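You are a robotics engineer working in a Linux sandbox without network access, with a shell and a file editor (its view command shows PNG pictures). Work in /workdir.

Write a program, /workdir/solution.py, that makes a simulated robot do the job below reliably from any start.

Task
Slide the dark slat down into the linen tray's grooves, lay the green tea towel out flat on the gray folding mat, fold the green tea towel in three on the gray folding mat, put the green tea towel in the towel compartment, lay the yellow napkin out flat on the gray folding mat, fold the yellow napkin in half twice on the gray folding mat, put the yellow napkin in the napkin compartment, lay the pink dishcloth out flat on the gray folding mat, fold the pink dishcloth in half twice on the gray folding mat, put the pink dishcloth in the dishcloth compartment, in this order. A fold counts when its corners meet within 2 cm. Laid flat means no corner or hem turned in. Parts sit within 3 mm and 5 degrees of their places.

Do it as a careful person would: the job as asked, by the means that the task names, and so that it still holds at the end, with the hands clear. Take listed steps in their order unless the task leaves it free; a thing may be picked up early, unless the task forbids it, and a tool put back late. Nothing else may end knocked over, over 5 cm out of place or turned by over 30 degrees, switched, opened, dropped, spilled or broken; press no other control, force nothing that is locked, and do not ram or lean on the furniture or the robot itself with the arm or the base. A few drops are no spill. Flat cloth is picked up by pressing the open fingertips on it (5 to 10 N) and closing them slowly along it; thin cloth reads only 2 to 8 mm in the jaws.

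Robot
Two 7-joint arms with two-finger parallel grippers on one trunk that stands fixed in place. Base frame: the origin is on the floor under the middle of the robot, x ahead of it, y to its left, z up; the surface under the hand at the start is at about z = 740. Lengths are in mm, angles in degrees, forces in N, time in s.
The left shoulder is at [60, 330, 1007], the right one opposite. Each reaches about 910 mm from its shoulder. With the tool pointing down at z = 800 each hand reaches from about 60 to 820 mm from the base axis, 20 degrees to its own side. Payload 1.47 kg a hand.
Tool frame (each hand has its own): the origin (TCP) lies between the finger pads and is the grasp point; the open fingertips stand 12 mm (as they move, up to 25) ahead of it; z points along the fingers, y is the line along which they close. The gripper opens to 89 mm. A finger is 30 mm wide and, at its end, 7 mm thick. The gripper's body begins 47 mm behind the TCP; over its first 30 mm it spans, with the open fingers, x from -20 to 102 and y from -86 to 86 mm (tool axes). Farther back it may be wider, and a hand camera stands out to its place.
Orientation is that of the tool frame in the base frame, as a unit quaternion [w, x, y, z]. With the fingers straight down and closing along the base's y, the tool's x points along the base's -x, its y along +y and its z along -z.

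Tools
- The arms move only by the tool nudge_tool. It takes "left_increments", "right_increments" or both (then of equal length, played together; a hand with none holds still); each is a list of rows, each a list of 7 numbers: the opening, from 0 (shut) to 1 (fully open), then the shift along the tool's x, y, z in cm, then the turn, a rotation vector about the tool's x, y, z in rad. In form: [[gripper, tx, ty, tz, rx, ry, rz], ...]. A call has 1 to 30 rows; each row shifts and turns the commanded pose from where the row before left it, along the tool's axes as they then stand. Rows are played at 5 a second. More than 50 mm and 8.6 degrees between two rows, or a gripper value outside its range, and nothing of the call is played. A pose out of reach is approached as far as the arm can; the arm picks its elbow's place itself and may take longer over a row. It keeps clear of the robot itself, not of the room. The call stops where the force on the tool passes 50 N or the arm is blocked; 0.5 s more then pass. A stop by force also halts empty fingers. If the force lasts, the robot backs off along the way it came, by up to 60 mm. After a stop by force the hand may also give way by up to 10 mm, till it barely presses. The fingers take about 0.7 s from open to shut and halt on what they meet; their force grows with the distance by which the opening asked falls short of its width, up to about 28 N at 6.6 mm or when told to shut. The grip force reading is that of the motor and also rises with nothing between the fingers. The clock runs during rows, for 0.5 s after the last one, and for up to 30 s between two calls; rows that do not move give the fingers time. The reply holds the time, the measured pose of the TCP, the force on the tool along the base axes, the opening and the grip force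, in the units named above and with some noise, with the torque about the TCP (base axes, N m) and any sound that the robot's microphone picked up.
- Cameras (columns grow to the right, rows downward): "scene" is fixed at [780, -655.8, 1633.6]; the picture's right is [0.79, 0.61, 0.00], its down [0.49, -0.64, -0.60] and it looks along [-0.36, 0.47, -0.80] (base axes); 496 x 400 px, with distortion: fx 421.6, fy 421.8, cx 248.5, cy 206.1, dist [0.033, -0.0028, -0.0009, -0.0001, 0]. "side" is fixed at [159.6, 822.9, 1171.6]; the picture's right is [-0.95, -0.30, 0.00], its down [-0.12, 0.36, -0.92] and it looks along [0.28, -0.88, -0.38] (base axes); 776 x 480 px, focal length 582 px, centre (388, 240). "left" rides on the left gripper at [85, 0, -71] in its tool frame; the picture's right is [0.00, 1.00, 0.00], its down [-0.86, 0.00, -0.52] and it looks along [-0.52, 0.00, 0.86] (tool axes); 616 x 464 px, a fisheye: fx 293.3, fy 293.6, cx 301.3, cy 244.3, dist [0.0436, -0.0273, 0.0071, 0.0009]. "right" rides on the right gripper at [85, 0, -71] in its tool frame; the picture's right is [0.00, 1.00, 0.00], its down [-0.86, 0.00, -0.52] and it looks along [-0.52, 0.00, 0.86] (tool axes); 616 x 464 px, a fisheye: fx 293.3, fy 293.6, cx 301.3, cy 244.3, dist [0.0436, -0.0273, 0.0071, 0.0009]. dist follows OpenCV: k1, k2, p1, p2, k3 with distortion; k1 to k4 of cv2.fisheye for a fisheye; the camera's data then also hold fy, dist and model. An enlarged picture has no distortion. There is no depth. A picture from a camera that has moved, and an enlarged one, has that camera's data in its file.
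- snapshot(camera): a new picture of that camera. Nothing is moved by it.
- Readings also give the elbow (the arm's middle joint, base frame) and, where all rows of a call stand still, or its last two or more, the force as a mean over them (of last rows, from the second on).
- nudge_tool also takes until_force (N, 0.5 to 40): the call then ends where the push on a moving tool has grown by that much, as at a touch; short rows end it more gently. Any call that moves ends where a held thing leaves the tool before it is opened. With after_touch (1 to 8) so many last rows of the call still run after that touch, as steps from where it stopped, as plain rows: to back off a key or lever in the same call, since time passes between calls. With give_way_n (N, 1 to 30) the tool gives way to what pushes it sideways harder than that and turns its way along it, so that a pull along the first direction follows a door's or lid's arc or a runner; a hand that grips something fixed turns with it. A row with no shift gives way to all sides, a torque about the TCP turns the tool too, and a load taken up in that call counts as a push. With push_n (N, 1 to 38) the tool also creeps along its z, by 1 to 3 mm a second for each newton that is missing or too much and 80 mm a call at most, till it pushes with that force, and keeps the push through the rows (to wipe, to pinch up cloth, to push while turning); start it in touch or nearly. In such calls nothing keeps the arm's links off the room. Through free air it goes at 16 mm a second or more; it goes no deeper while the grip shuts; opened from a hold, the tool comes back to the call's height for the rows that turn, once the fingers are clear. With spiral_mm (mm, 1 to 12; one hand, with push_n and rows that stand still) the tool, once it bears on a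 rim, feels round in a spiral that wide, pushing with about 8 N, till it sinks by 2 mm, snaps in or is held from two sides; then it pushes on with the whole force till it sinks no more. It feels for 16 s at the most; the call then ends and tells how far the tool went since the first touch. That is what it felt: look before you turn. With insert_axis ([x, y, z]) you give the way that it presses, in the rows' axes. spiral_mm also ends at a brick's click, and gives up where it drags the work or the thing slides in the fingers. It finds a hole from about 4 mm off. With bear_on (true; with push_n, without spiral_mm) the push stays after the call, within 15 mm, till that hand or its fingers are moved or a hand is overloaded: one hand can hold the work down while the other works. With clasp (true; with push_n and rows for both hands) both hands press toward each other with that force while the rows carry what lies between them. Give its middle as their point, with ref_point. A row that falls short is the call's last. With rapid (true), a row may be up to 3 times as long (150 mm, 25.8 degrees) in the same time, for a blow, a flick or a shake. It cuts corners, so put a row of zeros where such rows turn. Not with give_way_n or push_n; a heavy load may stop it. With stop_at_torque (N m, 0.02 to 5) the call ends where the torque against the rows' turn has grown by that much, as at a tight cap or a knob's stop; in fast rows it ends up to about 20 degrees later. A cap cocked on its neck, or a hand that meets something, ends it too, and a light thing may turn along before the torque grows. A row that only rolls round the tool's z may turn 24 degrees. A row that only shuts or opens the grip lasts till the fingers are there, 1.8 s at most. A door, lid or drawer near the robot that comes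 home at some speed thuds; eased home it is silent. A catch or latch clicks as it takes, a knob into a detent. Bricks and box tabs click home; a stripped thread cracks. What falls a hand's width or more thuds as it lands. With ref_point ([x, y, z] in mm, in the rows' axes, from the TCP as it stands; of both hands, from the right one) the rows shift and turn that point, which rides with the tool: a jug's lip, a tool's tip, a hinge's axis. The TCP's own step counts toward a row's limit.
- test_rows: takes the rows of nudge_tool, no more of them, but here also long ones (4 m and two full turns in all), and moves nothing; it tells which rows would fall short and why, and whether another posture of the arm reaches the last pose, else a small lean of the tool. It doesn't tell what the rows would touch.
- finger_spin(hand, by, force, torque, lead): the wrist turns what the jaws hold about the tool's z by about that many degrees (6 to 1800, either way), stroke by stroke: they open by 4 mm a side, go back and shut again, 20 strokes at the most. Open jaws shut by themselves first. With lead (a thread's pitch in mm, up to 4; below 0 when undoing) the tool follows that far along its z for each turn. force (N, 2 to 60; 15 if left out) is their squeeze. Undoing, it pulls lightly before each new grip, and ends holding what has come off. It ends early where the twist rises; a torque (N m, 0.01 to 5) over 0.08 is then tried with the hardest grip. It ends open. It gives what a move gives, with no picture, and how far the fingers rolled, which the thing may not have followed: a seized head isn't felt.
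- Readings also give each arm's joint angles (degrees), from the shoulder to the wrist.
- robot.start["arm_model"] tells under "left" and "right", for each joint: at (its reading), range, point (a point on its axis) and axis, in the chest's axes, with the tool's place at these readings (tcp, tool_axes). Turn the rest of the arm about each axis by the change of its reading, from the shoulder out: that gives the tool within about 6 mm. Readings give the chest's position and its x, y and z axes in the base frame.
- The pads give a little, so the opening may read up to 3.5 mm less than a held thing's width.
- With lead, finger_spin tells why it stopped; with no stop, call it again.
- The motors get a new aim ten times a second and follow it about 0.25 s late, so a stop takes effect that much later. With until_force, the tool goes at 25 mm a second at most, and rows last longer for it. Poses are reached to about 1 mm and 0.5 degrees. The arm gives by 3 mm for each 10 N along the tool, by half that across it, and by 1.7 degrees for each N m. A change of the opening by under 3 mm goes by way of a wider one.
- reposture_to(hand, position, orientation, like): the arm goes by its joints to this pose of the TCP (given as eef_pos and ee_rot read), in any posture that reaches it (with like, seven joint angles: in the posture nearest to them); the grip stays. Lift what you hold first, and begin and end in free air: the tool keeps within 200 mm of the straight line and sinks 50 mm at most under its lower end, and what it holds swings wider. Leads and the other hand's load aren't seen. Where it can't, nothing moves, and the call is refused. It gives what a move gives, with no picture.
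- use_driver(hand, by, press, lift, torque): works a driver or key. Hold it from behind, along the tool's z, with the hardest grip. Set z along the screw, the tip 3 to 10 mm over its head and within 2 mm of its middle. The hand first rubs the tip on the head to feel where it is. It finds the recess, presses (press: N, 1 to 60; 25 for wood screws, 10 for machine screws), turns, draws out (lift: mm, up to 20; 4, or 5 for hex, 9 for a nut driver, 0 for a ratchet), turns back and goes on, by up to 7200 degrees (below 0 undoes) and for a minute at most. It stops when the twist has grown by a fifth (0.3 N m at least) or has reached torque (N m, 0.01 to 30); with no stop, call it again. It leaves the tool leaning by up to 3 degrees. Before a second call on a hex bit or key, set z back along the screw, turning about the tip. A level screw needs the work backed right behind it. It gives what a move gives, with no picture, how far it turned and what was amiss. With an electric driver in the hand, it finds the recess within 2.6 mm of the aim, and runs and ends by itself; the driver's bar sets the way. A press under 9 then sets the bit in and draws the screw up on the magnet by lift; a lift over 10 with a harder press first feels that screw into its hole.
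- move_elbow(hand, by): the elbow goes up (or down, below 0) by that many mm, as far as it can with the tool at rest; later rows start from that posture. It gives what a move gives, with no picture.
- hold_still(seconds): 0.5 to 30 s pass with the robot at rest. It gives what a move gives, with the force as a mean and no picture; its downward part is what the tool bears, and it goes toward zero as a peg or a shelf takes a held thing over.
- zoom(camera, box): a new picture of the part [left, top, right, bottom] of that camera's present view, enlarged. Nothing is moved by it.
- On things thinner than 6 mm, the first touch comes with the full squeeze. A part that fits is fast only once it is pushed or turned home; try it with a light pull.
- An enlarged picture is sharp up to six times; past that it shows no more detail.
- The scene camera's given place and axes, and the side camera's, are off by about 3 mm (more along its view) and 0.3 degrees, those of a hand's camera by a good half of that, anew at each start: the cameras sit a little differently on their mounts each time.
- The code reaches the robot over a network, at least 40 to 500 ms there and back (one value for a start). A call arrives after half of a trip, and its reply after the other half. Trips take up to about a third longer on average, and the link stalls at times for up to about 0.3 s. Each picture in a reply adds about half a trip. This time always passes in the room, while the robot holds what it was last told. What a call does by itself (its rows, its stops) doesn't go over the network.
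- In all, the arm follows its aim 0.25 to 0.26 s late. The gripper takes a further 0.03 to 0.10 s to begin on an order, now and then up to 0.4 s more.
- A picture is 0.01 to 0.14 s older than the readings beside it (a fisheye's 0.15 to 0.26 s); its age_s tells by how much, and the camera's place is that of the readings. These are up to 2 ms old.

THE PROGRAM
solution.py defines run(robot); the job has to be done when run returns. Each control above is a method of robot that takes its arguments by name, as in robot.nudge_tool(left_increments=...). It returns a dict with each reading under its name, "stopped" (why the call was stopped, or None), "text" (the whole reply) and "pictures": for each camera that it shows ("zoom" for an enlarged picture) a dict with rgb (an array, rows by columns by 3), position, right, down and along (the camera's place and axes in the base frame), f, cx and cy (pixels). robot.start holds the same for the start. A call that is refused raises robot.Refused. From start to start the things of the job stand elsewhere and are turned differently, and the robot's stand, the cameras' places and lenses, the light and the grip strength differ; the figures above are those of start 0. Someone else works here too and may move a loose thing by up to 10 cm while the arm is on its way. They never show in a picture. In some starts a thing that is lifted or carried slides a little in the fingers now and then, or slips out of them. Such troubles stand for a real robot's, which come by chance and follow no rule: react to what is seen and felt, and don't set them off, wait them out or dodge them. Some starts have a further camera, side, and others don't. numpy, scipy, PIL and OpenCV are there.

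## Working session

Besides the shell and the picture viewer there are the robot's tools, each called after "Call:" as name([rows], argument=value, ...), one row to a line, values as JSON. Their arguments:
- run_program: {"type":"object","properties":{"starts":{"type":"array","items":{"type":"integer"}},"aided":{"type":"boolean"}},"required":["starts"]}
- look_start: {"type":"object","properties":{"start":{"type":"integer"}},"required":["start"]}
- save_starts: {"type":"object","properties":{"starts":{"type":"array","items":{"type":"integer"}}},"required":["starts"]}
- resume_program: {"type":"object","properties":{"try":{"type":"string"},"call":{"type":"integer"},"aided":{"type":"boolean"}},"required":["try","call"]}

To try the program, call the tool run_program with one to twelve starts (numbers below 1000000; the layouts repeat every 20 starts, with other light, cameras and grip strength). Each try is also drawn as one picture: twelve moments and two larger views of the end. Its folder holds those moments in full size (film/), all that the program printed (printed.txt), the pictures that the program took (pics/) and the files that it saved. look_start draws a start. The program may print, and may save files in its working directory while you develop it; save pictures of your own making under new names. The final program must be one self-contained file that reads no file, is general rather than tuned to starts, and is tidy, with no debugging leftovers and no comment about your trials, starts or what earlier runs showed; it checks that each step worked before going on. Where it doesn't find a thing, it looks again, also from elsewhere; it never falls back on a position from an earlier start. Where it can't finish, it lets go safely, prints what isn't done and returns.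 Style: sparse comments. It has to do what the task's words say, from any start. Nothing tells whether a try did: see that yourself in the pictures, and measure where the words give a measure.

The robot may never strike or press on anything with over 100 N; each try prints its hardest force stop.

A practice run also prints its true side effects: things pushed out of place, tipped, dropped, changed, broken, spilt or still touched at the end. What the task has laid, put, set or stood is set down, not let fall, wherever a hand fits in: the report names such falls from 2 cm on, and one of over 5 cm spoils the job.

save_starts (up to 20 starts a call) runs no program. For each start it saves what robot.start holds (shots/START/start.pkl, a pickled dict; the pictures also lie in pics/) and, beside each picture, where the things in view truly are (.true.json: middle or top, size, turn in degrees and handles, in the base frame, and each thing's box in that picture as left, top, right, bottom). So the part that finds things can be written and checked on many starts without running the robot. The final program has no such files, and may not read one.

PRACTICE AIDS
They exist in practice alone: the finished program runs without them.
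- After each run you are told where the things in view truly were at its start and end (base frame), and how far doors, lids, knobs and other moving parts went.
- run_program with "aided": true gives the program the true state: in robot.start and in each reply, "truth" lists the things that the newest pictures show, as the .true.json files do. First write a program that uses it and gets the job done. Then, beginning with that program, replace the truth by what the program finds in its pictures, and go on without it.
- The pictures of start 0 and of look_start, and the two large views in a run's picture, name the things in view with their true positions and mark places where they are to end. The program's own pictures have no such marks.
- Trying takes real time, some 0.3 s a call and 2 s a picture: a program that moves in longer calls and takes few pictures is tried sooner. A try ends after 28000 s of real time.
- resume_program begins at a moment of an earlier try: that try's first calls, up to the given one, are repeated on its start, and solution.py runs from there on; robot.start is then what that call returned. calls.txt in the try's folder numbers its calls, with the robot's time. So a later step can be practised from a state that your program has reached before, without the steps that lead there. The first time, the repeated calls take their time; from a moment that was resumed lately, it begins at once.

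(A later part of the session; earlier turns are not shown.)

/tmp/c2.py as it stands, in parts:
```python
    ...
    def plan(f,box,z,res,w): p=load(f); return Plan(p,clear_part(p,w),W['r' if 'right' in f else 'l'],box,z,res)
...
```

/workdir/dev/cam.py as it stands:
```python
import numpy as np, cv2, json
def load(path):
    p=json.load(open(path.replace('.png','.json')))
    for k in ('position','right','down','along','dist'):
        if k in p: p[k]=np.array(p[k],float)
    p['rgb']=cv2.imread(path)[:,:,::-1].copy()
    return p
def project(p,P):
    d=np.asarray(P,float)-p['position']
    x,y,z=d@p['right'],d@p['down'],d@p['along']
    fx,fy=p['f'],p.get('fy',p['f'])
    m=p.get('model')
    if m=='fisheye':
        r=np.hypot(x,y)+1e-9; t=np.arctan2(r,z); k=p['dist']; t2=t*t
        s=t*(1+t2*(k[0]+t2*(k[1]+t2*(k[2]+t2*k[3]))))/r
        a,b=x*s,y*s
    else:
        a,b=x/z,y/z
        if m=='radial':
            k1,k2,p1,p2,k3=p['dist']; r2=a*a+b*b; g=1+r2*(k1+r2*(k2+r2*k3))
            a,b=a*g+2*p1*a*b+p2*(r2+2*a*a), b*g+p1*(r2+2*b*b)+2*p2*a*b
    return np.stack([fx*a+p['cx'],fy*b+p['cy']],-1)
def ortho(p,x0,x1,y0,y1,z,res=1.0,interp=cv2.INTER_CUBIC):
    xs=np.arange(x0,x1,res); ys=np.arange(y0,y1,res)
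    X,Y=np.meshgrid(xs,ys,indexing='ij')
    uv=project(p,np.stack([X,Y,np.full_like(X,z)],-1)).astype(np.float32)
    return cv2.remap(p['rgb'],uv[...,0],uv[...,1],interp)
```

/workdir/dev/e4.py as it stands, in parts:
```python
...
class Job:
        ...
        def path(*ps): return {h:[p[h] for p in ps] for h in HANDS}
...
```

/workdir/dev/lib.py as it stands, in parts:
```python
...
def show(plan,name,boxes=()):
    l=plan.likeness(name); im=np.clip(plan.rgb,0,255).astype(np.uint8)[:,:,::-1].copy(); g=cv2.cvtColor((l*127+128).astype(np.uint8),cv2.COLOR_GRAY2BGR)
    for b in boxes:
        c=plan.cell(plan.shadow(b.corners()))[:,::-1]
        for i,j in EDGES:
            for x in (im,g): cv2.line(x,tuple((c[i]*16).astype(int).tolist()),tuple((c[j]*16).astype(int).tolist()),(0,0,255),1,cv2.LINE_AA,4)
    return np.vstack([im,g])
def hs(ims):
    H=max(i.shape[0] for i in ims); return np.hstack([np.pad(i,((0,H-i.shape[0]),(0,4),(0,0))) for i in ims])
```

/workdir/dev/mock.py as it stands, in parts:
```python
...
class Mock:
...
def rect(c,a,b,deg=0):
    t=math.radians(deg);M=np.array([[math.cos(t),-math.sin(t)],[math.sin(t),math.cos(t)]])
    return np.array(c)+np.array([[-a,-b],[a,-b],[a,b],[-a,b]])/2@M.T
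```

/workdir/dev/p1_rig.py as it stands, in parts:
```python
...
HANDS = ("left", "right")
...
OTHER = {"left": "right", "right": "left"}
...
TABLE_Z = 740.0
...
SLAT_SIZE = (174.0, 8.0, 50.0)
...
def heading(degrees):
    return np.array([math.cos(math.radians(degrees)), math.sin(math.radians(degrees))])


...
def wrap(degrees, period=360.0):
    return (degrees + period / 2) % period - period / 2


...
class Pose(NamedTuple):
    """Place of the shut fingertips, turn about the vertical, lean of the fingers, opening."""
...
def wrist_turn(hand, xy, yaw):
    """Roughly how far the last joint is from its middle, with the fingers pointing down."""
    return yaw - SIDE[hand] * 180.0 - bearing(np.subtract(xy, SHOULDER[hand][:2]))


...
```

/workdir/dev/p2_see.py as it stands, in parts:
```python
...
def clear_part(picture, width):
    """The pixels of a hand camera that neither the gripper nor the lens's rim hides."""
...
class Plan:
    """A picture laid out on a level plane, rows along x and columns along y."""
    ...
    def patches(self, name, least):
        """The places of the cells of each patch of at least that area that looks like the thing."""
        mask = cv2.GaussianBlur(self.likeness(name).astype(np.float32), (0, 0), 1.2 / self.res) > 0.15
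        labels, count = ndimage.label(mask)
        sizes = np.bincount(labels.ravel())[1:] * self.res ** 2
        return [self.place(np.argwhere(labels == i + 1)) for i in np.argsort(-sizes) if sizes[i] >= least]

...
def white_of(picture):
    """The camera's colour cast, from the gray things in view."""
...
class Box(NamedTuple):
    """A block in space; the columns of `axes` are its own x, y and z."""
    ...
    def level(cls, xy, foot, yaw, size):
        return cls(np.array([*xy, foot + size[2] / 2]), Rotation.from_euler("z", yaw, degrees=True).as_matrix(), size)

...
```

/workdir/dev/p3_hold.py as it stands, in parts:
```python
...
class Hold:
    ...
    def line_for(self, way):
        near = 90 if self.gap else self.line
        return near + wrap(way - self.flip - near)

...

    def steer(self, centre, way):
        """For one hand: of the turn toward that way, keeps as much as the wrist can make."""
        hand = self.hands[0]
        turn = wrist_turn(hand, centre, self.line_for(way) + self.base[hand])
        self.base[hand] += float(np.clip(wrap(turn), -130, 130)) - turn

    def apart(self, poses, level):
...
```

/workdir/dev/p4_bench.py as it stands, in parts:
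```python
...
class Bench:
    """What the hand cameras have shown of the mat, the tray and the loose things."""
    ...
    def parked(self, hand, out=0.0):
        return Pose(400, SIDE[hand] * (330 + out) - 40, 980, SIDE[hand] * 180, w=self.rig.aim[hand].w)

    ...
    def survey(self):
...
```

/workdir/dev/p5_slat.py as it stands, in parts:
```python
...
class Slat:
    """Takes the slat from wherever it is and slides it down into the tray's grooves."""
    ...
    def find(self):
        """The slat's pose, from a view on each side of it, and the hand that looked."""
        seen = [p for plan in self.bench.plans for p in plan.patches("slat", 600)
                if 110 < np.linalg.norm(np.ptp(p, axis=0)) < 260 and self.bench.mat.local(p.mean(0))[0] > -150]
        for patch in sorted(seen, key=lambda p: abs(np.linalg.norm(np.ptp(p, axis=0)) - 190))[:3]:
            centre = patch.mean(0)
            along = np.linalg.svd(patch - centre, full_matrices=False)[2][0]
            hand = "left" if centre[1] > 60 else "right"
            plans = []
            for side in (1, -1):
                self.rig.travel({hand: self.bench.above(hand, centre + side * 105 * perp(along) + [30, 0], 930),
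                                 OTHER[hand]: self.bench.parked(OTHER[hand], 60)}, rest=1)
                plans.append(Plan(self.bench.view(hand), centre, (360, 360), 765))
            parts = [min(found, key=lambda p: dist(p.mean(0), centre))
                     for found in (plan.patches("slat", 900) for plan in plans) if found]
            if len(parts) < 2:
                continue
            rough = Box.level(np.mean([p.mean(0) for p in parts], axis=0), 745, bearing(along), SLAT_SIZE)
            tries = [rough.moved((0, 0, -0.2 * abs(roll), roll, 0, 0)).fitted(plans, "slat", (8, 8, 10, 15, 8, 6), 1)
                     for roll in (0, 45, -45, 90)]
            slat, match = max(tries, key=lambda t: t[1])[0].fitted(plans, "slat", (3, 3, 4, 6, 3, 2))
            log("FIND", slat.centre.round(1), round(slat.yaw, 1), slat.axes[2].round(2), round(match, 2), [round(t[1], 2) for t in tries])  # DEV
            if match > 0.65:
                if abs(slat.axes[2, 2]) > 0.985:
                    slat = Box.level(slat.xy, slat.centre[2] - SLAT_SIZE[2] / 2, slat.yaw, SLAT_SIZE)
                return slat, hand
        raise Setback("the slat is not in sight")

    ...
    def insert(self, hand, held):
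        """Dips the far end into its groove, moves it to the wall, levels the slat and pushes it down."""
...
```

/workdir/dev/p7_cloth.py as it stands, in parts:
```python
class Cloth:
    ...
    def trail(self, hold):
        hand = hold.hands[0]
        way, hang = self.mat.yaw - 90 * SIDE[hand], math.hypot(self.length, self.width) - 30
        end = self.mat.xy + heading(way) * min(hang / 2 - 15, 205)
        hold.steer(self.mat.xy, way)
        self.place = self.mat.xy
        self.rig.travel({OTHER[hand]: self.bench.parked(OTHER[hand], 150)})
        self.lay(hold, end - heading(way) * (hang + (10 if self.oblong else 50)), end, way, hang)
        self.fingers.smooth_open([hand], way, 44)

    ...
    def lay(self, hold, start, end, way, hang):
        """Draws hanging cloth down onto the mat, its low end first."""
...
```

```bash
cd /workdir; cat dev/lib.py dev/mock.py dev/t.py dev/tops.py dev/mont.py; ls runs | tail -30; ls runs/012_start0 runs/012_start0/pics | head -80
```

```text
import os,sys,json,glob,pickle
sys.path.insert(0,'/workdir/dev')
os.chdir('/tmp')
src=''.join(open(f).read() for f in sorted(glob.glob('/workdir/dev/p[0-9]_*.py')))
exec(compile(src,'all','exec'))
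os.chdir('/workdir')
from cam import load, ortho
from mont import montage
np.set_printoptions(precision=2,suppress=True,linewidth=200)
def draw(shape,crop=None,scale=1.0):
    p=shape.plan; im=np.clip(p.rgb,0,255).astype(np.uint8)[:,:,::-1].copy()
    im=(255*(im/255)**.8).astype(np.uint8)
    im[~p.seen]//=2
    P=lambda q:tuple(int(round(v)) for v in p.cell(q)[::-1])
    for q in shape.line[::3]: im[P(q)[1]%im.shape[0],P(q)[0]%im.shape[1]]=(255,0,255)
    for t in shape.tips:
        cv2.circle(im,P(t.at),3,(0,0,255),1); cv2.putText(im,'%d'%t.angle,P(t.at-t.inward*14),0,0.4,(255,255,0),1)
    return im
def show(plan,name,boxes=()):
    l=plan.likeness(name); im=np.clip(plan.rgb,0,255).astype(np.uint8)[:,:,::-1].copy(); g=cv2.cvtColor((l*127+128).astype(np.uint8),cv2.COLOR_GRAY2BGR)
    for b in boxes:
        c=plan.cell(plan.shadow(b.corners()))[:,::-1]
        for i,j in EDGES:
            for x in (im,g): cv2.line(x,tuple((c[i]*16).astype(int).tolist()),tuple((c[j]*16).astype(int).tolist()),(0,0,255),1,cv2.LINE_AA,4)
    return np.vstack([im,g])
def hs(ims):
    H=max(i.shape[0] for i in ims); return np.hstack([np.pad(i,((0,H-i.shape[0]),(0,4),(0,0))) for i in ims])
"""Kinematic stand-in for the robot: catches program errors before a real try."""
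import pickle,json,numpy as np,cv2,math
from scipy.spatial.transform import Rotation as R
COL={'green':(70,120,60),'yellow':(200,160,45),'pink':(205,120,135)}
class Refused(Exception): pass
class Mock:
    Refused=Refused
    def __init__(s,start,script):
        s.start=pickle.load(open(f'/workdir/shots/{start}/start.pkl','rb'))
        s.start['truth']=json.load(open(f'/workdir/shots/{start}/pics/000_scene.true.json'))['things']
        s.p={};s.r={};s.w={};s.t=0;s.script=list(script);s.k=0
        for h in('left','right'):
            s.p[h]=np.array(s.start[h+'_eef_pos'],float);w,x,y,z=s.start[h+'_ee_rot'];s.r[h]=R.from_quat([x,y,z,w]).as_matrix();s.w[h]=89
        s.rays={}
    def reply(s,stopped=None):
        o={'time_s':s.t,'stopped':stopped,'text':'x','pictures':{}}
        for h in s.p:
            x,y,z,w=R.from_matrix(s.r[h]).as_quat();o[h+'_eef_pos']=s.p[h].tolist();o[h+'_ee_rot']=[w,x,y,z];o[h+'_width']=max(s.w[h],4.)
            o[h+'_force']=[0,0,6 if s.p[h][2]<778 else 0];o[h+'_joint angles']=[0]*7;o[h+'_grip_force']=10;o[h+'_moment']=[0,0,0]
        return o
    def nudge_tool(s,left_increments=None,right_increments=None,rapid=False,until_force=None,**k):
        n=0
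        for h,rows in(('left',left_increments),('right',right_increments)):
            if not rows: continue
            assert 1<=len(rows)<=30; assert n in(0,len(rows)); n=len(rows)
            was=s.w[h]
            for r in rows[:2] if until_force else rows:
                m=3 if rapid else 1
                assert np.isfinite(r).all() and np.linalg.norm(r[1:4])<=5*m and np.linalg.norm(r[4:])<=math.radians(8.6*m) and 0<=r[0]<=1,r
                s.p[h]=s.p[h]+s.r[h]@np.array(r[1:4])*10;s.r[h]=s.r[h]@R.from_rotvec(r[4:]).as_matrix();s.w[h]=r[0]*89
                if was<1 and s.w[h]>5 and s.p[h][2]<800 and (s.t>30): s.opened=True
                was=s.w[h]
        s.t+=n*.2+.6
        return s.reply("force row's line" if until_force else None)
    def hold_still(s,seconds): s.t+=seconds; return s.reply()
    def zoom(s,camera,box): return {'pictures':{}}
    def snapshot(s,camera):
        if getattr(s,'opened',0): s.k=min(s.k+1,len(s.script)-1); s.opened=False
        pic=dict(s.start['pictures'][camera])
        if camera in s.p:
            A=s.r[camera];pic['position']=s.p[camera]+A@[85,0,-71];pic['right']=A@[0,1,0];pic['down']=A@[-.855,0,-.518];pic['along']=A@[-.518,0,.855]
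            if camera not in s.rays:
                v,u=np.mgrid[:464,:616];a=(u-pic['cx'])/pic['f'];b=(v-pic['cy'])/pic['fy'];td=np.hypot(a,b)+1e-9;t=td.copy()
                for i in range(8): t=td/(1+sum(k*t**(2*j+2) for j,k in enumerate(pic['dist'])))
                s.rays[camera]=np.dstack([a/td*np.sin(t),b/td*np.sin(t),np.cos(t)])
            d=s.rays[camera]@np.array([pic['right'],pic['down'],pic['along']]);q=pic['position']+d*((745-pic['position'][2])/np.minimum(d[...,2],-1e-3))[...,None]
            tex=np.full((1000,1400,3),90,np.uint8)
            for name,poly in s.script[s.k]: cv2.fillPoly(tex,[np.int32(np.array(poly)[:,::-1]+[700,0])],COL[name])
            pic['rgb']=cv2.remap(tex,np.float32(q[...,1]+700),np.float32(q[...,0]),cv2.INTER_LINEAR,borderValue=(90,90,90))
        return {'pictures':{camera:pic},'truth':s.start['truth']}
def rect(c,a,b,deg=0):
    t=math.radians(deg);M=np.array([[math.cos(t),-math.sin(t)],[math.sin(t),math.cos(t)]])
    return np.array(c)+np.array([[-a,-b],[a,-b],[a,b],[-a,b]])/2@M.T
import sys,os; sys.path.insert(0,'/workdir/dev'); os.makedirs('/tmp/mk',exist_ok=True); os.chdir('/tmp/mk')
from mock import *
src=open('/workdir/solution.py').read()
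for idx in range(12):
    name='GYKGYKGYKYYK'[idx]; n={'G':'green','Y':'yellow','K':'pink'}[name]
    heap={'G':rect((374,-418),110,170,10),'Y':rect((387,293),120,170,30),'K':rect((540,346),80,170,0)}[name]
    cone=[[390,-250],[310,0],[480,120],[500,-40]] if idx%2 else rect((400,-70),240,200,25*idx)
    seq=[heap,cone]+([rect((400,-70),250,420,2),rect((400,-70),270,420,2),rect((400,-70),270,420,2),rect((400,-210),270,140),rect((652,-314),140,270)] if name=='G' else [rect((400,-70),260,235,3),rect((400,-70),260,260,3),rect((400,-70),260,260,3),rect((400,-70),130,260,0 if idx in (4,5,7,11) else 90),rect((400,-70),130,130),rect((652,-53 if name=='Y' else 131),130,130)])
    g={}; exec(src,g); m=Mock(idx,[[(n,p)] for p in seq])
    old=g['Rig'].rows
    def rows(chain,old=old):
        return old(chain)
    oplan=g['Rig'].plan
    def plan(self,*a):
        c=oplan(self,*a)
        for h,ps in c.items():
            j=max(abs(g['wrist_turn'](h,p.xy,p.yaw)) for p in ps[1:]); st=max(g['stretch_of'](h,p) for p in ps[1:])
            if j>155 or st>642: print('  LIMIT',idx,h,round(j),round(st),np.round(ps[-1]))
        return c
    g['Rig'].plan=plan
    g['run'](m); print(idx,n,round(m.t),m.k)
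import sys,glob,cv2,numpy as np
# usage: tops.py run width starts...
run,w=sys.argv[1],int(sys.argv[2]); rows=[]
for s in sys.argv[3:]:
    fs=sorted(glob.glob(f'/workdir/runs/{run}_start{s}/top*.png'))
    ims=[cv2.imread(f) for f in fs]; ims=[cv2.resize(i[10:400],(w,int(w*390/680)),interpolation=cv2.INTER_AREA) for i in ims]
    if ims: cv2.putText(ims[0],s,(5,ims[0].shape[0]-8),0,0.7,(0,0,255),2); rows+=[np.hstack(ims[k:k+1900//w]) for k in range(0,len(ims),1900//w)]
W=max(r.shape[1] for r in rows)
cv2.imwrite('/tmp/o.png',np.vstack([np.pad(r,((0,2),(0,W-r.shape[1]),(0,0))) for r in rows]))
import sys,glob,cv2,numpy as np,os
def montage(fs,cols=3,w=600,out='/tmp/o.png'):
    ims=[]
    for f in fs:
        im=cv2.imread(f) if isinstance(f,str) else f
        h=int(w*0.76); s=min(w/im.shape[1],h/im.shape[0])
        im=cv2.resize(im,None,fx=s,fy=s,interpolation=cv2.INTER_AREA if s<1 else cv2.INTER_CUBIC)
        c=np.zeros((h,w,3),np.uint8); c[:im.shape[0],:im.shape[1]]=im[:h,:w]
        if isinstance(f,str): cv2.putText(c,os.path.basename(f)[:-4],(4,14),0,0.5,(0,255,255),1)
        ims.append(c)
    while len(ims)%cols: ims.append(np.zeros_like(ims[0]))
    cv2.imwrite(out,np.vstack([np.hstack(ims[i:i+cols]) for i in range(0,len(ims),cols)]))
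if __name__=='__main__':
    cols,w=int(sys.argv[1]),int(sys.argv[2])
    montage([f for f in sys.argv[3:] if not os.path.basename(f).startswith('000_')],cols,w)
010_start4
010_start5
010_start6
010_start7
010_start8
010_start9
011_start0
011_start1
011_start10
011_start11
011_start2
011_start3
011_start4
011_start5
011_start6
011_start7
011_start8
011_start9
012_start0
012_start1
012_start10
012_start11
012_start2
012_start3
012_start4
012_start5
012_start6
012_start7
012_start8
012_start9
runs/012_start0:
calls.txt
film
film.png
log.txt
pics
printed.txt
solution.py
top00.png
top01.png
top02.png
top03.png
top04.png
top05.png
top06.png
top07.png
top08.png

runs/012_start0/pics:
000_left.json
000_left.png
000_right.json
000_right.png
000_scene.json
000_scene.png
000_side.json
000_side.png
001_scene.json
001_scene.png
003_left.json
003_left.png
004_right.json
004_right.png
007_right.json
007_right.png
010_right.json
010_right.png
013_right.json
013_right.png
014_zoom.json
014_zoom.png
015_zoom.json
015_zoom.png
017_left.json
017_left.png
019_right.json
019_right.png
020_left.json
020_left.png
024_right.json
024_right.png
025_left.json
025_left.png
030_right.json
030_right.png
031_left.json
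031_left.png
033_right.json
033_right.png
047_right.json
047_right.png
062_right.json
062_right.png
078_right.json
078_right.png
093_right.json
093_right.png
109_right.json
109_right.png
123_right.json
123_right.png
134_right.json
134_right.png
141_zoom.json
141_zoom.png
147_right.json
147_right.png
148_zoom.json
148_zoom.png
```

```bash
cd /workdir; sed -i 's/top\*.png/top*.jpg/' dev/tops.py; cat > /tmp/a.py <<'EOF'
exec(open('/workdir/dev/lib.py').read())
import time
def pics(run,s,h): return sorted(f for f in glob.glob(f'/workdir/runs/{run}_start{s}/pics/*_{h}.png') if '000_' not in f)
class FakeRig:
    def __init__(s,P): s.P=P; s.aim={h:Pose(0,0,0,0,w=89) for h in HANDS}
    def travel(s,*a,**k): pass
    def tidy_arm(s,h): pass
    def snapshot(s,h): return s.P[h]
def log(*a): print('   ',*a)
for s in range(12):
    P={h:load(pics('012',s,h)[0]) for h in HANDS}
    if s==0: print({h:(P[h]['position']) for h in HANDS}, P['left'].keys())
    b=Bench(FakeRig(P)); t=time.time()
    try: b.survey()
    except Setback as e: print(s,e); continue
    seen=[p for plan in b.plans for p in plan.patches('slat',600)]
    tr=[x for x in json.load(open(f'shots/{s}/pics/000_scene.true.json'))['things'] if 'slat' in x['name']]
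    print(s,'t %.1f'%(time.time()-t),[(p.mean(0).round(),round(np.linalg.norm(np.ptp(p,axis=0)))) for p in seen], [(x['name'],x.get('middle'),x.get('turn')) for x in tr][:1])
EOF
python3 /tmp/a.py
```

```text
{'left': array([ 615. ,   79.1, 1110.4]), 'right': array([ 472.1, -440.3, 1110.3])} dict_keys(['position', 'right', 'down', 'along', 'f', 'cx', 'cy', 'fy', 'dist', 'model', 'age_s', 'rgb'])
    SURVEY [ 655.  -129.1] 0.0 [401.3 -65.1] -0.3 1 17.5 12.9
0 t 0.8 [(array([495., 530.]), 448), (array([ 467., -478.]), 183), (array([256., 155.]), 135), (array([244., -38.]), 192), (array([ 471., -485.]), 187), (array([ 244., -370.]), 102), (array([243., 165.]), 84), (array([ 244., -471.]), 66)] [('dark slat', None, None)]
    SURVEY [ 654.9 -130.6] -0.1 [402.4 -66.6] -0.5 1 16.9 13.2
1 t 0.5 [(array([495., 528.]), 454), (array([ 496., -458.]), 206), (array([260., 153.]), 129), (array([243.,  32.]), 334), (array([ 244., -421.]), 212), (array([ 503., -452.]), 191)] [('dark slat', None, None)]
    SURVEY [ 653.2 -131. ] 0.0 [403.  -68.5] -0.5 1 18.2 12.6
2 t 0.6 [(array([495., 528.]), 450), (array([ 493., -453.]), 209), (array([254., 151.]), 131), (array([246.,  34.]), 342), (array([ 245., -425.]), 238), (array([ 506., -446.]), 191)] [('dark slat', None, None)]
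    SURVEY [ 653.1 -130.8] -0.0 [400.9 -69.1] -0.4 1 17.3 13.0
3 t 0.5 [(array([492., 530.]), 452), (array([ 460., -472.]), 209), (array([252., 149.]), 97), (array([246.,  39.]), 342), (array([ 246., -367.]), 121), (array([ 470., -456.]), 186), (array([ 246., -486.]), 121)] [('dark slat', None, None)]
    SURVEY [ 652.6 -130.8] 0.2 [400.2 -68.3] -0.5 1 17.9 12.9
4 t 0.5 [(array([498., 529.]), 448), (array([ 475., -468.]), 206), (array([251., 152.]), 133), (array([ 243., -423.]), 224), (array([243., -24.]), 218), (array([ 481., -468.]), 189), (array([243., 146.]), 106)] [('dark slat', None, None)]
    SURVEY [ 652.9 -130.9] 0.3 [400.6 -69.1] -0.3 1 18.0 13.0
5 t 0.5 [(array([491., 529.]), 452), (array([247., 154.]), 133), (array([ 482., -495.]), 178), (array([245.,  39.]), 340), (array([ 244., -418.]), 234), (array([ 480., -493.]), 186)] [('dark slat', None, None)]
    SURVEY [ 653.1 -129.1] 0.3 [402.5 -65.7] 0.0 1 17.7 13.5
6 t 0.6 [(array([493., 529.]), 454), (array([ 475., -478.]), 198), (array([255., 152.]), 131), (array([245.,  36.]), 342), (array([ 245., -416.]), 212), (array([ 491., -483.]), 190)] [('dark slat', None, None)]
    SURVEY [ 654.  -130.9] -0.2 [401.2 -69.1] -0.3 1 17.3 13.1
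7 t 0.6 [(array([498., 529.]), 454), (array([ 468., -479.]), 214), (array([253., 156.]), 127), (array([244.,  35.]), 340), (array([ 245., -425.]), 236), (array([ 479., -465.]), 188)] [('dark slat', None, None)]
    SURVEY [ 655.1 -132.8] 0.1 [402.4 -70. ] 0.0 1 17.1 13.5
8 t 0.6 [(array([497., 525.]), 453), (array([ 491., -456.]), 220), (array([258., 148.]), 133), (array([570., 275.]), 59), (array([243.,  -4.]), 266), (array([ 244., -426.]), 224), (array([ 493., -448.]), 188)] [('dark slat', None, None)]
    SURVEY [ 652.1 -131. ] 0.2 [401.1 -69.5] 0.0 1 18.0 12.7
9 t 0.5 [(array([492., 528.]), 450), (array([ 446., -468.]), 236), (array([252., 149.]), 131), (array([245.,  39.]), 338), (array([ 245., -424.]), 236), (array([ 459., -457.]), 188)] [('dark slat', None, None)]
    SURVEY [ 653.7 -130.9] 0.0 [400.6 -67.4] -0.4 1 17.0 13.2
10 t 0.5 [(array([493., 528.]), 450), (array([ 479., -444.]), 240), (array([256., 152.]), 127), (array([244.,  37.]), 334), (array([ 245., -410.]), 202), (array([ 485., -434.]), 187)] [('dark slat', None, None)]
    SURVEY [ 651.6 -129.9] 0.3 [399.2 -67.2] -0.3 1 17.3 13.3
11 t 0.5 [(array([495., 529.]), 448), (array([ 483., -445.]), 245), (array([253., 154.]), 130), (array([246.,  36.]), 340), (array([ 245., -421.]), 230), (array([ 494., -429.]), 188)] [('dark slat', None, None)]
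```

```bash
cd /workdir; cat > /tmp/a.py <<'EOF'
exec(open('/workdir/dev/lib.py').read())
import time
def pics(run,s,h): return sorted(f for f in glob.glob(f'/workdir/runs/{run}_start{s}/pics/*_{h}.png') if '000_' not in f)
class FakeRig:
    def __init__(s,P): s.P=P; s.aim={h:Pose(0,0,0,0,w=89) for h in HANDS}; s.q=[]
    def travel(s,*a,**k): pass
    def tidy_arm(s,h): pass
    def snapshot(s,h): return s.q.pop(0) if s.q else s.P[h]
def log(*a): print('   ',*a)
print([x for x in json.load(open(f'shots/0/pics/000_scene.true.json'))['things'] if 'slat' in x['name']])
ims=[]
for s in range(12):
    P={h:load(pics('012',s,h)[0]) for h in HANDS}
    b=Bench(FakeRig(P)); log_=log; log=lambda *a:0; b.survey(); log=log_
    b.rig.q=[P['right'],load(pics('012',s,'right')[1])]
    t=time.time()
    try: sl,h=Slat(b).find()
    except Setback as e: print(e); continue
    tr=[x for x in json.load(open(f'shots/{s}/pics/000_scene.true.json'))['things'] if 'slat' in x['name']][0]
    print(s,'%.1fs'%(time.time()-t),{k:v for k,v in tr.items() if k not in('name','box','size')})
# dropped
s=3; P={h:load(pics('012',s,h)[0]) for h in HANDS}
b=Bench(FakeRig(P)); b.survey()
R=[load(f) for f in pics('012',s,'right')]
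print([r['position'] for r in R[:7]])
views=[(r,clear_part(r,89),b.white['right']) for r in R[4:6]]
b.plans=[Plan(v,(550,-50),(620,1200),762,2.0) for v in views]
b.rig.q=R[4:6]*3
sl,h=Slat(b).find()
cv2.imwrite('/tmp/o.png',hs([show(Plan(v,sl.centre,(300,300),765),'slat',[sl]) for v in views]))
EOF
python3 /tmp/a.py
```

```text
[{'name': 'dark slat', 'centre': [469.0, -489.0, 773.0], 'size': [8.0, 174.0, 50.0], 'yaw': -6.0, 'tilt': 0, 'foot_top_z': [748.0, 798.0], 'box': [141, 294, 210, 365]}, {'name': 'slat stand', 'centre': [469.0, -489.0, 751.0], 'size': [50.0, 110.0, 22.0], 'yaw': -6.0, 'tilt': 0, 'foot_top_z': [740.0, 762.0], 'box': [154, 308, 206, 361]}]
    FIND [ 470.2 -489.6  761.7] -95.8 [-0.14  0.02  0.99] 0.83 [np.float64(0.83), np.float64(0.83), np.float64(0.82), np.float64(0.73)]
0 1.0s {'centre': [469.0, -489.0, 773.0], 'yaw': -6.0, 'tilt': 0, 'foot_top_z': [748.0, 798.0]}
    FIND [ 501.9 -451.1  767.9] -73.4 [-0.07  0.04  1.  ] 0.86 [np.float64(0.86), np.float64(0.86), np.float64(0.86), np.float64(0.76)]
1 1.0s {'centre': [500.0, -452.0, 773.0], 'yaw': 17.0, 'tilt': 0, 'foot_top_z': [748.0, 798.0]}
    FIND [ 503.  -447.   786.9] -92.7 [0.19 0.05 0.98] 0.78 [np.float64(0.78), np.float64(0.78), np.float64(0.77), np.float64(0.4)]
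2 1.2s {'centre': [499.0, -445.0, 773.0], 'yaw': -2.0, 'tilt': 0, 'foot_top_z': [748.0, 798.0]}
    FIND [ 469.9 -455.9  759.3] 100.1 [0.1 0.  1. ] 0.83 [np.float64(0.83), np.float64(0.82), np.float64(0.83), np.float64(0.78)]
3 1.2s {'centre': [469.0, -459.0, 773.0], 'yaw': 10.0, 'tilt': 0, 'foot_top_z': [748.0, 798.0]}
    FIND [ 480.3 -468.2  769.3] 85.1 [ 0.03 -0.02  1.  ] 0.85 [np.float64(0.85), np.float64(0.84), np.float64(0.85), np.float64(0.79)]
4 1.2s {'centre': [481.0, -468.0, 773.0], 'yaw': -5.0, 'tilt': 0, 'foot_top_z': [748.0, 798.0]}
    FIND [ 483.2 -493.5  720.8] 71.9 [ 0.14  0.11 -0.98] 0.79 [np.float64(0.78), np.float64(0.75), np.float64(0.75), np.float64(0.78)]
5 0.9s {'centre': [477.0, -496.0, 773.0], 'yaw': -18.0, 'tilt': 0, 'foot_top_z': [748.0, 798.0]}
    FIND [ 489.1 -482.2  771.4] -72.0 [0.   0.02 1.  ] 0.72 [np.float64(0.72), np.float64(0.71), np.float64(0.71), np.float64(0.68)]
6 1.1s {'centre': [486.0, -482.0, 773.0], 'yaw': 18.0, 'tilt': 0, 'foot_top_z': [748.0, 798.0]}
    FIND [ 478.4 -465.9  766.3] -97.7 [-0.05  0.04  1.  ] 0.83 [np.float64(0.83), np.float64(0.84), np.float64(0.82), np.float64(0.72)]
7 0.9s {'centre': [476.0, -466.0, 773.0], 'yaw': -8.0, 'tilt': 0, 'foot_top_z': [748.0, 798.0]}
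    FIND [ 490.7 -443.   789.2] -98.1 [0.23 0.04 0.97] 0.77 [np.float64(0.77), np.float64(0.77), np.float64(0.68), np.float64(0.4)]
8 1.1s {'centre': [491.0, -445.0, 773.0], 'yaw': -8.0, 'tilt': 0, 'foot_top_z': [748.0, 798.0]}
    FIND [ 459.  -453.4  765.1] 90.2 [0.1  0.01 0.99] 0.84 [np.float64(0.84), np.float64(0.8), np.float64(0.84), np.float64(0.74)]
9 1.3s {'centre': [457.0, -454.0, 773.0], 'yaw': 0.0, 'tilt': 0, 'foot_top_z': [748.0, 798.0]}
    FIND [ 485.4 -431.4  758.8] 88.9 [0.18 0.02 0.98] 0.81 [np.float64(0.81), np.float64(0.79), np.float64(0.81), np.float64(0.8)]
10 1.4s {'centre': [485.0, -435.0, 773.0], 'yaw': -1.0, 'tilt': 0, 'foot_top_z': [748.0, 798.0]}
    FIND [ 493.1 -428.4  765.4] -97.1 [-0.05  0.01  1.  ] 0.84 [np.float64(0.84), np.float64(0.84), np.float64(0.84), np.float64(0.68)]
11 1.0s {'centre': [491.0, -431.0, 773.0], 'yaw': -7.0, 'tilt': 0, 'foot_top_z': [748.0, 798.0]}
    SURVEY [ 653.1 -130.8] -0.0 [400.9 -69.1] -0.4 1 17.3 13.0
[array([ 476.7, -437.2, 1111.7]), array([ 482. , -531.9,  955.3]), array([ 481.4, -532.7,  867.2]), array([667.3, -48.3, 934.3]), array([ 587.3,  -50.8, 1040.1]), array([ 525.3, -132.3,  995.7]), array([ 375. , -404.1, 1148. ])]
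    FIND [ 544.2 -173.6  775.6] -25.7 [ 0.35  0.92 -0.19] 0.97 [np.float64(0.97), np.float64(0.97), np.float64(0.97), np.float64(0.97)]
```

```bash
cd /workdir; cat > /tmp/a.py <<'EOF'
exec(open('/workdir/dev/lib.py').read())
def pics(run,s,h): return sorted(f for f in glob.glob(f'/workdir/runs/{run}_start{s}/pics/*_{h}.png') if '000_' not in f)
ims=[]
for s in (0,2,5,8,10):
    R=[load(f) for f in pics('012',s,'right')[:2]]
    tr=[x for x in json.load(open(f'shots/{s}/pics/000_scene.true.json'))['things'] if 'slat' in x['name']][0]
    box=Box.level(tr['centre'][:2],748,tr['yaw']+90,SLAT_SIZE)
    w=white_of(R[0])
    ims.append(np.vstack([show(Plan((r,clear_part(r,89),w),box.centre,(150,260),765,0.7),'slat',[box]) for r in R]))
cv2.imwrite('/tmp/o.png',hs(ims))
EOF
python3 /tmp/a.py
```

```text
(no output)
```

View /tmp/o.png

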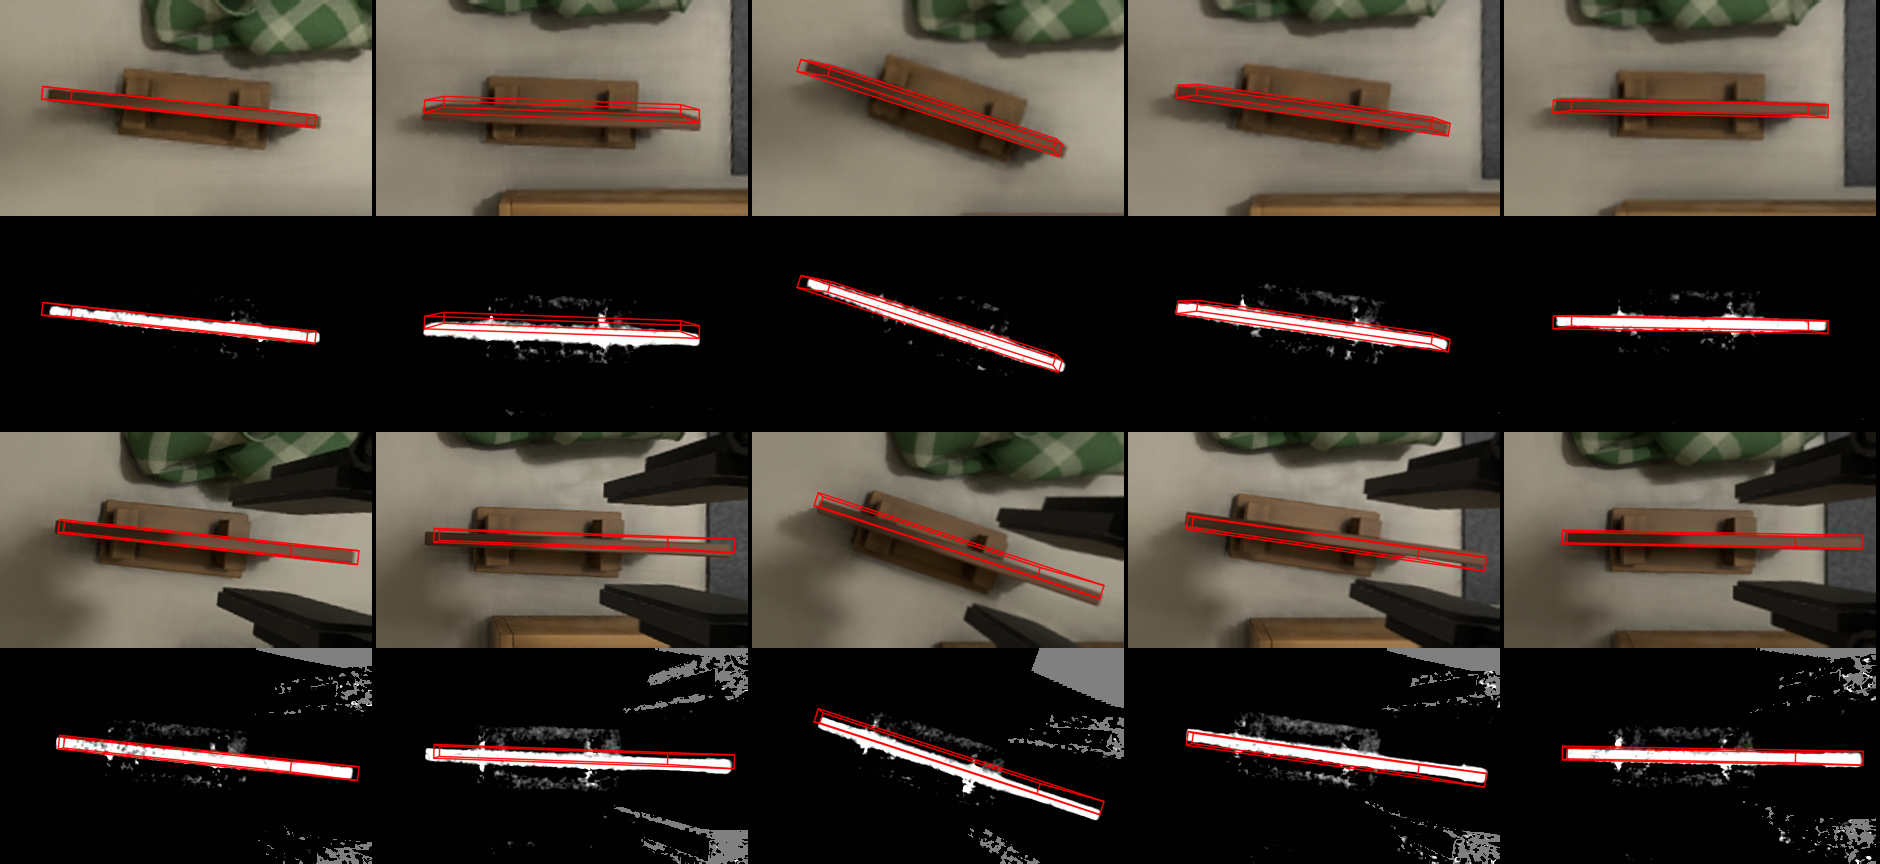

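```bash
cd /workdir; python3 - <<'EOF'
import re
p='dev/p5_slat.py'; s=open(p).read()
s=s.replace('''                if abs(slat.axes[2, 2]) > 0.985:
                    slat = Box.level(slat.xy, slat.centre[2] - SLAT_SIZE[2] / 2, slat.yaw, SLAT_SIZE)
''','''                foot = slat.centre[2] - SLAT_SIZE[2] / 2
                if abs(slat.axes[2, 2]) > 0.98 and foot < TABLE_Z + 22:
                    slat = Box.level(slat.xy, np.clip(foot, TABLE_Z + 5, TABLE_Z + 10), slat.yaw, SLAT_SIZE)
''')
open(p,'w').write(s)
EOF
cat > dev/t.py <<'EOF'
import sys,os,glob,traceback; sys.path.insert(0,'/workdir/dev'); os.makedirs('/tmp/mk',exist_ok=True); os.chdir('/tmp/mk')
from mock import *
src=''.join(open(f).read() for f in sorted(glob.glob('/workdir/dev/p[0-9]_*.py')))
Mock.zoom=lambda s,camera,box:{'pictures':{'zoom':{'rgb':np.zeros((4,4,3),np.uint8)}}}
a,b=int(sys.argv[1]),int(sys.argv[2])
for idx in range(a,b):
    rng=np.random.default_rng(idx)
    name='GYK'[idx%3]; n={'G':'green','Y':'yellow','K':'pink'}[name]
    heap={'G':rect((374,-418),110,170,10),'Y':rect((387,293),120,170,30),'K':rect((540,346),80,170,0)}[name]
    def blob():
        k=rng.integers(3,8); t=np.sort(rng.uniform(0,6.28,k)); r=rng.uniform(70,190,k)
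        return np.c_[400+rng.normal(0,25)+0.75*r*np.cos(t),-70+rng.normal(0,40)+r*np.sin(t)]
    cone=[[[390,-250],[310,0],[480,120],[500,-40]] if idx%2 else rect((400,-70),240,200,25*idx)]
    if idx>=6: cone+=[blob() for _ in range(3)]
    c=np.array([400,-70])+(rng.normal(0,8,2) if idx>=6 else 0); y=rng.normal(0,4)
    L={'Y':260,'K':256}.get(name)
    seq=[heap]+cone+([rect(c,250,416,y),rect(c,270,416,y),rect((400,-70),270,416,2),rect((400,60),270,140),rect((652,-314),140,270)] if name=='G' else [rect(c,L,235,y),rect(c,L,L,y),rect((400,-70),L,L,3),rect((400,-70),L,130,0),rect((400,-70),130,130),rect((652,-53 if name=='Y' else 131),130,130)])
    g={}; exec(src,g); m=Mock(idx%20,[[(n,p)] for p in seq]); m.t=31
    def survey(self): self.tray=g['Box'].level((652,-130),740,0,g['TRAY_SIZE']); self.mat=g['Box'].level((401,-70),740,0,g['MAT_SIZE'])
    g['Bench'].survey=survey; g['Bench'].recheck_tray=lambda s,v:None; g['Slat'].install=lambda s:True
    g['CLOTHS']={n:g['CLOTHS'][n]}
    oplan=g['Rig'].plan
    def plan(self,*a):
        c=oplan(self,*a)
        for h,ps in c.items():
            j=max(abs(g['wrist_turn'](h,p.xy,p.yaw)) for p in ps[1:]); st=max(g['stretch_of'](h,p) for p in ps[1:])
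            if j>160 or st>645: print('  LIMIT',idx,h,round(j),round(st),np.round(ps[-1]),[f.name for f in traceback.extract_stack()[-6:-2]])
        return c
    g['Rig'].plan=plan
    try: g['run'](m)
    except Exception: traceback.print_exc(limit=-3)
    print('==',idx,n,round(m.t),m.k,len(seq),g['SAVED'])
EOF
python3 dev/t.py 0 6 2>&1 | tail -60
```

```text
0 done  the grooves
  LIMIT 0 right 169 562 [ 401. -341. 1231.  -13.    0.    0.    0.] ['drag', 'trail', 'lay', 'go']
  LIMIT 0 right 165 547 [401. 135. 750. -13.   0.   0.   0.] ['drag', 'trail', 'lay', 'go']
162 done en tea towel
== 0 green 164 6 7 ['drag', '1.1 90 False', 'pull 54', '2.7 0 True', 'crease', 'crease', 'edge 36', 'STOWED']
0 done  the grooves
173 done ellow napkin
== 1 yellow 176 7 8 ['drag', '0.6 -90 False', 'pull 80', '3.6 90 True', 'crease', 'crease', 'edge 36', 'edge 52', 'STOWED']
0 done  the grooves
180 done nk dishcloth
== 2 pink 182 7 8 ['drag', '3.1 -90 True', 'pull 80', '3.6 90 True', 'crease', 'crease', 'edge 36', 'edge 52', 'STOWED']
0 done  the grooves
  LIMIT 3 right 169 562 [ 401. -341. 1231.  -13.    0.    0.    0.] ['drag', 'trail', 'lay', 'go']
  LIMIT 3 right 165 547 [401. 135. 750. -13.   0.   0.   0.] ['drag', 'trail', 'lay', 'go']
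Not done: folding and putting away the green tea towel
== 3 green 383 3 7 ['drag', 'drag', '3.6 0 True', 'pull 8', 'pull 8', 'pull 8', 'pull 8', 'pull 8', 'pull 8', 'pull 8', 'pull 8', 'pull 8', 'pull 8', 'pull 8', 'pull 8', 'pull 8', 'pull 8', 'pull 8', 'pull 8', 'pull 8', 'pull 8', 'pull 8', 'pull 8', 'pull 8', 'pull 8', 'pull 8', 'pull 8', 'pull 8', 'pull 8', 'pull 8', 'pull 8', 'pull 8', 'pull 8', 'pull 8', 'pull 8', 'pull 8', 'pull 8', 'pull 8', 'pull 8', 'pull 8']
0 done  the grooves
173 done ellow napkin
== 4 yellow 176 7 8 ['drag', '2.6 -90 True', 'pull 80', '3.6 90 True', 'crease', 'crease', 'edge 44', 'edge 52', 'STOWED']
0 done  the grooves
180 done nk dishcloth
== 5 pink 182 7 8 ['drag', '0.7 -90 False', 'pull 80', '3.6 90 True', 'crease', 'crease', 'edge 36', 'edge 52', 'STOWED']
```

```bash
cd /workdir; python3 - <<'EOF'
p='dev/p3_hold.py'; s=open(p).read()
s=s.replace('''    def steer(self, centre, way):
        """For one hand: of the turn toward that way, keeps as much as the wrist can make."""
        hand = self.hands[0]
        turn = wrist_turn(hand, centre, self.line_for(way) + self.base[hand])
        self.base[hand] += float(np.clip(wrap(turn), -130, 130)) - turn
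''','''    def steer(self, start, end, way):
        """For one hand: of the turn toward that way, keeps as much as the wrist can make from start to end."""
        hand = self.hands[0]
        first, last = (wrist_turn(hand, xy, self.line_for(way) + self.base[hand]) for xy in (start, end))
        turn, room = (first + last) / 2, 145 - abs(last - first) / 2
        self.base[hand] += float(np.clip(wrap(turn), -room, room)) - turn
''')
open(p,'w').write(s)
p='dev/p7_cloth.py'; s=open(p).read()
s=s.replace('''        hold.steer(self.mat.xy, way)
        self.place = self.mat.xy
        self.rig.travel({OTHER[hand]: self.bench.parked(OTHER[hand], 150)})
        self.lay(hold, end - heading(way) * (hang + (10 if self.oblong else 50)), end, way, hang)
''','''        start = end - heading(way) * (hang + (10 if self.oblong else 50))
        hold.steer(start, end, way)
        self.place = self.mat.xy
        self.rig.travel({OTHER[hand]: self.bench.parked(OTHER[hand], 150)})
        self.lay(hold, start, end, way, hang)
''')
open(p,'w').write(s)
p='dev/mock.py'; s=open(p).read()
s=s.replace("                was=s.w[h]\n        s.t","                if abs(s.w[h]-8)<.01 and s.p[h][2]<775: s.opened=True\n                was=s.w[h]\n        s.t")
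open(p,'w').write(s)
EOF
(python3 dev/t.py 6 24 > /tmp/t1 2>&1 &  python3 dev/t.py 24 42 > /tmp/t2 2>&1; wait); cat /tmp/t1 /tmp/t2 | grep -v "done" | cut -c1-230
```

```text
== 6 green 227 9 10 ['drag', '0.5 90 False', 'drag', 'drag', 'drag', '3.6 0 True', 'pull 8', 'crease', 'edge 36', 'STOWED']
== 7 yellow 238 10 11 ['drag', '0.6 -90 False', '1.3 -90 False', '1.1 90 False', 'drag', '3.6 -90 True', 'crease', 'crease', 'edge 36', 'edge 52', 'STOWED']
== 8 pink 234 10 11 ['drag', '3.1 90 True', '0.7 -90 False', 'drag', 'drag', '3.7 -90 True', 'pull 21', 'crease', 'edge 36', 'edge 44', 'STOWED']
== 9 green 221 9 10 ['drag', 'drag', 'drag', '1.0 180 False', 'drag', '3.6 0 True', 'pull 8', 'crease', 'edge 36', 'STOWED']
== 10 yellow 235 10 11 ['drag', '2.6 -90 True', '1.5 -90 False', '0.4 0 False', 'drag', '3.6 -90 True', 'crease', 'crease', 'edge 44', 'edge 52', 'STOWED']
== 11 pink 244 10 11 ['drag', '0.7 -90 False', 'drag', 'drag', 'drag', '3.7 -90 True', 'crease', 'crease', 'edge 44', 'edge 52', 'STOWED']
== 12 green 236 9 10 ['drag', '0.4 90 False', 'drag', 'drag', 'drag', '3.6 0 True', 'crease', 'crease', 'edge 36', 'STOWED']
== 13 yellow 224 10 11 ['drag', '0.6 -90 False', '0.7 90 False', '0.9 -90 False', '1.3 -90 False', 'pull 80', 'crease', 'crease', 'edge 36', 'edge 44', 'STOWED']
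== 14 pink 240 10 11 ['drag', '3.1 -90 True', '1.1 -90 False', '1.6 -90 False', 'drag', '3.7 -90 True', 'crease', 'crease', 'edge 44', 'edge 44', 'STOWED']
== 15 green 233 9 10 ['drag', 'drag', 'drag', 'drag', 'drag', '3.6 0 True', 'crease', 'crease', 'edge 44', 'STOWED']
== 16 yellow 219 10 11 ['drag', '2.7 -90 True', '1.5 -90 False', 'drag', '1.2 -90 False', 'pull 80', 'crease', 'crease', 'edge 44', 'edge 52', 'STOWED']
== 17 pink 232 10 11 ['drag', '0.7 -90 False', '0.8 -90 False', '0.8 -90 False', '1.0 90 False', 'pull 80', 'crease', 'crease', 'edge 44', 'edge 52', 'STOWED']
== 18 green 228 9 10 ['drag', '1.1 90 False', 'drag', 'drag', 'drag', '3.6 0 True', 'pull 8', 'crease', 'edge 36', 'STOWED']
== 19 yellow 238 10 11 ['drag', '0.6 -90 False', 'drag', 'drag', 'drag', '3.7 -90 True', 'crease', 'crease', 'edge 36', 'edge 44', 'STOWED']
== 20 pink 231 10 11 ['drag', '3.0 -90 True', 'drag', 'drag', '0.7 -90 False', 'pull 80', 'crease', 'crease', 'edge 44', 'edge 52', 'STOWED']
== 21 green 226 9 10 ['drag', 'drag', 'drag', 'drag', 'drag', '3.6 0 True', 'crease', 'crease', 'edge 36', 'STOWED']
== 22 yellow 220 10 11 ['drag', '2.8 -90 True', '1.2 90 False', '0.6 90 False', '1.4 90 False', 'pull 80', 'crease', 'crease', 'edge 36', 'edge 52', 'STOWED']
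== 23 pink 232 10 11 ['drag', '0.7 -90 False', 'drag', 'drag', '0.7 90 False', 'pull 80', 'crease', 'crease', 'edge 36', 'edge 44', 'STOWED']
== 24 green 230 9 10 ['drag', '1.1 90 False', 'drag', 'drag', 'drag', '3.7 0 True', 'crease', 'crease', 'edge 36', 'STOWED']
== 25 yellow 239 10 11 ['drag', '0.6 -90 False', 'drag', '0.7 -90 False', 'drag', '3.6 -90 True', 'crease', 'crease', 'edge 36', 'edge 52', 'STOWED']
== 26 pink 247 10 11 ['drag', '2.9 -90 True', '1.2 -90 False', 'drag', 'drag', '3.7 -90 True', 'crease', 'crease', 'edge 44', 'edge 52', 'STOWED']
== 27 green 228 9 10 ['drag', 'drag', 'drag', 'drag', 'drag', '3.7 0 True', 'crease', 'crease', 'edge 36', 'STOWED']
== 28 yellow 223 10 11 ['drag', '2.7 -90 True', '1.1 -90 False', 'drag', '1.8 -90 False', 'pull 80', 'crease', 'crease', 'edge 36', 'edge 44', 'STOWED']
== 29 pink 231 10 11 ['drag', '0.7 -90 False', '1.1 -90 False', '1.0 -90 False', '0.7 90 False', 'pull 80', 'crease', 'crease', 'edge 44', 'edge 52', 'STOWED']
== 30 green 225 9 10 ['drag', '1.1 90 False', 'drag', 'drag', 'drag', '3.6 0 True', 'pull 9', 'crease', 'edge 36', 'STOWED']
== 31 yellow 223 10 11 ['drag', '0.6 -90 False', 'drag', '1.8 -90 True', '1.2 -90 False', 'pull 80', 'crease', 'crease', 'edge 44', 'edge 52', 'STOWED']
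== 32 pink 242 10 11 ['drag', '2.9 -90 True', '0.9 -90 False', 'drag', 'drag', '3.7 -90 True', 'crease', 'crease', 'edge 44', 'edge 44', 'STOWED']
== 33 green 224 9 10 ['drag', 'drag', 'drag', 'drag', 'drag', '3.7 0 True', 'crease', 'crease', 'edge 36', 'STOWED']
== 34 yellow 239 10 11 ['drag', '2.7 -90 True', '0.6 -90 False', 'drag', 'drag', '3.7 -90 True', 'crease', 'crease', 'edge 44', 'edge 44', 'STOWED']
== 35 pink 244 10 11 ['drag', '0.7 -90 False', 'drag', '0.5 -90 False', 'drag', '3.7 -90 True', 'crease', 'crease', 'edge 36', 'edge 52', 'STOWED']
== 36 green 224 9 10 ['drag', '1.1 90 False', 'drag', 'drag', 'drag', '3.6 0 True', 'crease', 'crease', 'edge 36', 'STOWED']
== 37 yellow 236 10 11 ['drag', '0.6 -90 False', 'drag', '1.0 180 False', 'drag', '3.6 -90 True', 'crease', 'crease', 'edge 44', 'edge 52', 'STOWED']
== 38 pink 241 10 11 ['drag', '3.1 -90 True', '0.8 -90 False', '1.4 -90 False', 'drag', '3.6 90 True', 'crease', 'crease', 'edge 44', 'edge 44', 'STOWED']
== 39 green 222 9 10 ['drag', 'drag', 'drag', 'drag', 'drag', '3.6 0 True', 'pull 8', 'crease', 'edge 44', 'STOWED']
== 40 yellow 235 10 11 ['drag', '2.6 -90 True', 'drag', 'drag', 'drag', '3.6 90 True', 'crease', 'crease', 'edge 44', 'edge 52', 'STOWED']
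116 pink the hands would meet
== 41 pink 236 10 11 ['drag', '0.7 -90 False', '1.1 0 True', '1.2 -90 False', '1.5 -90 False', 'pull 80', 'crease', 'crease', 'edge 36', 'edge 52', 'STOWED']
```

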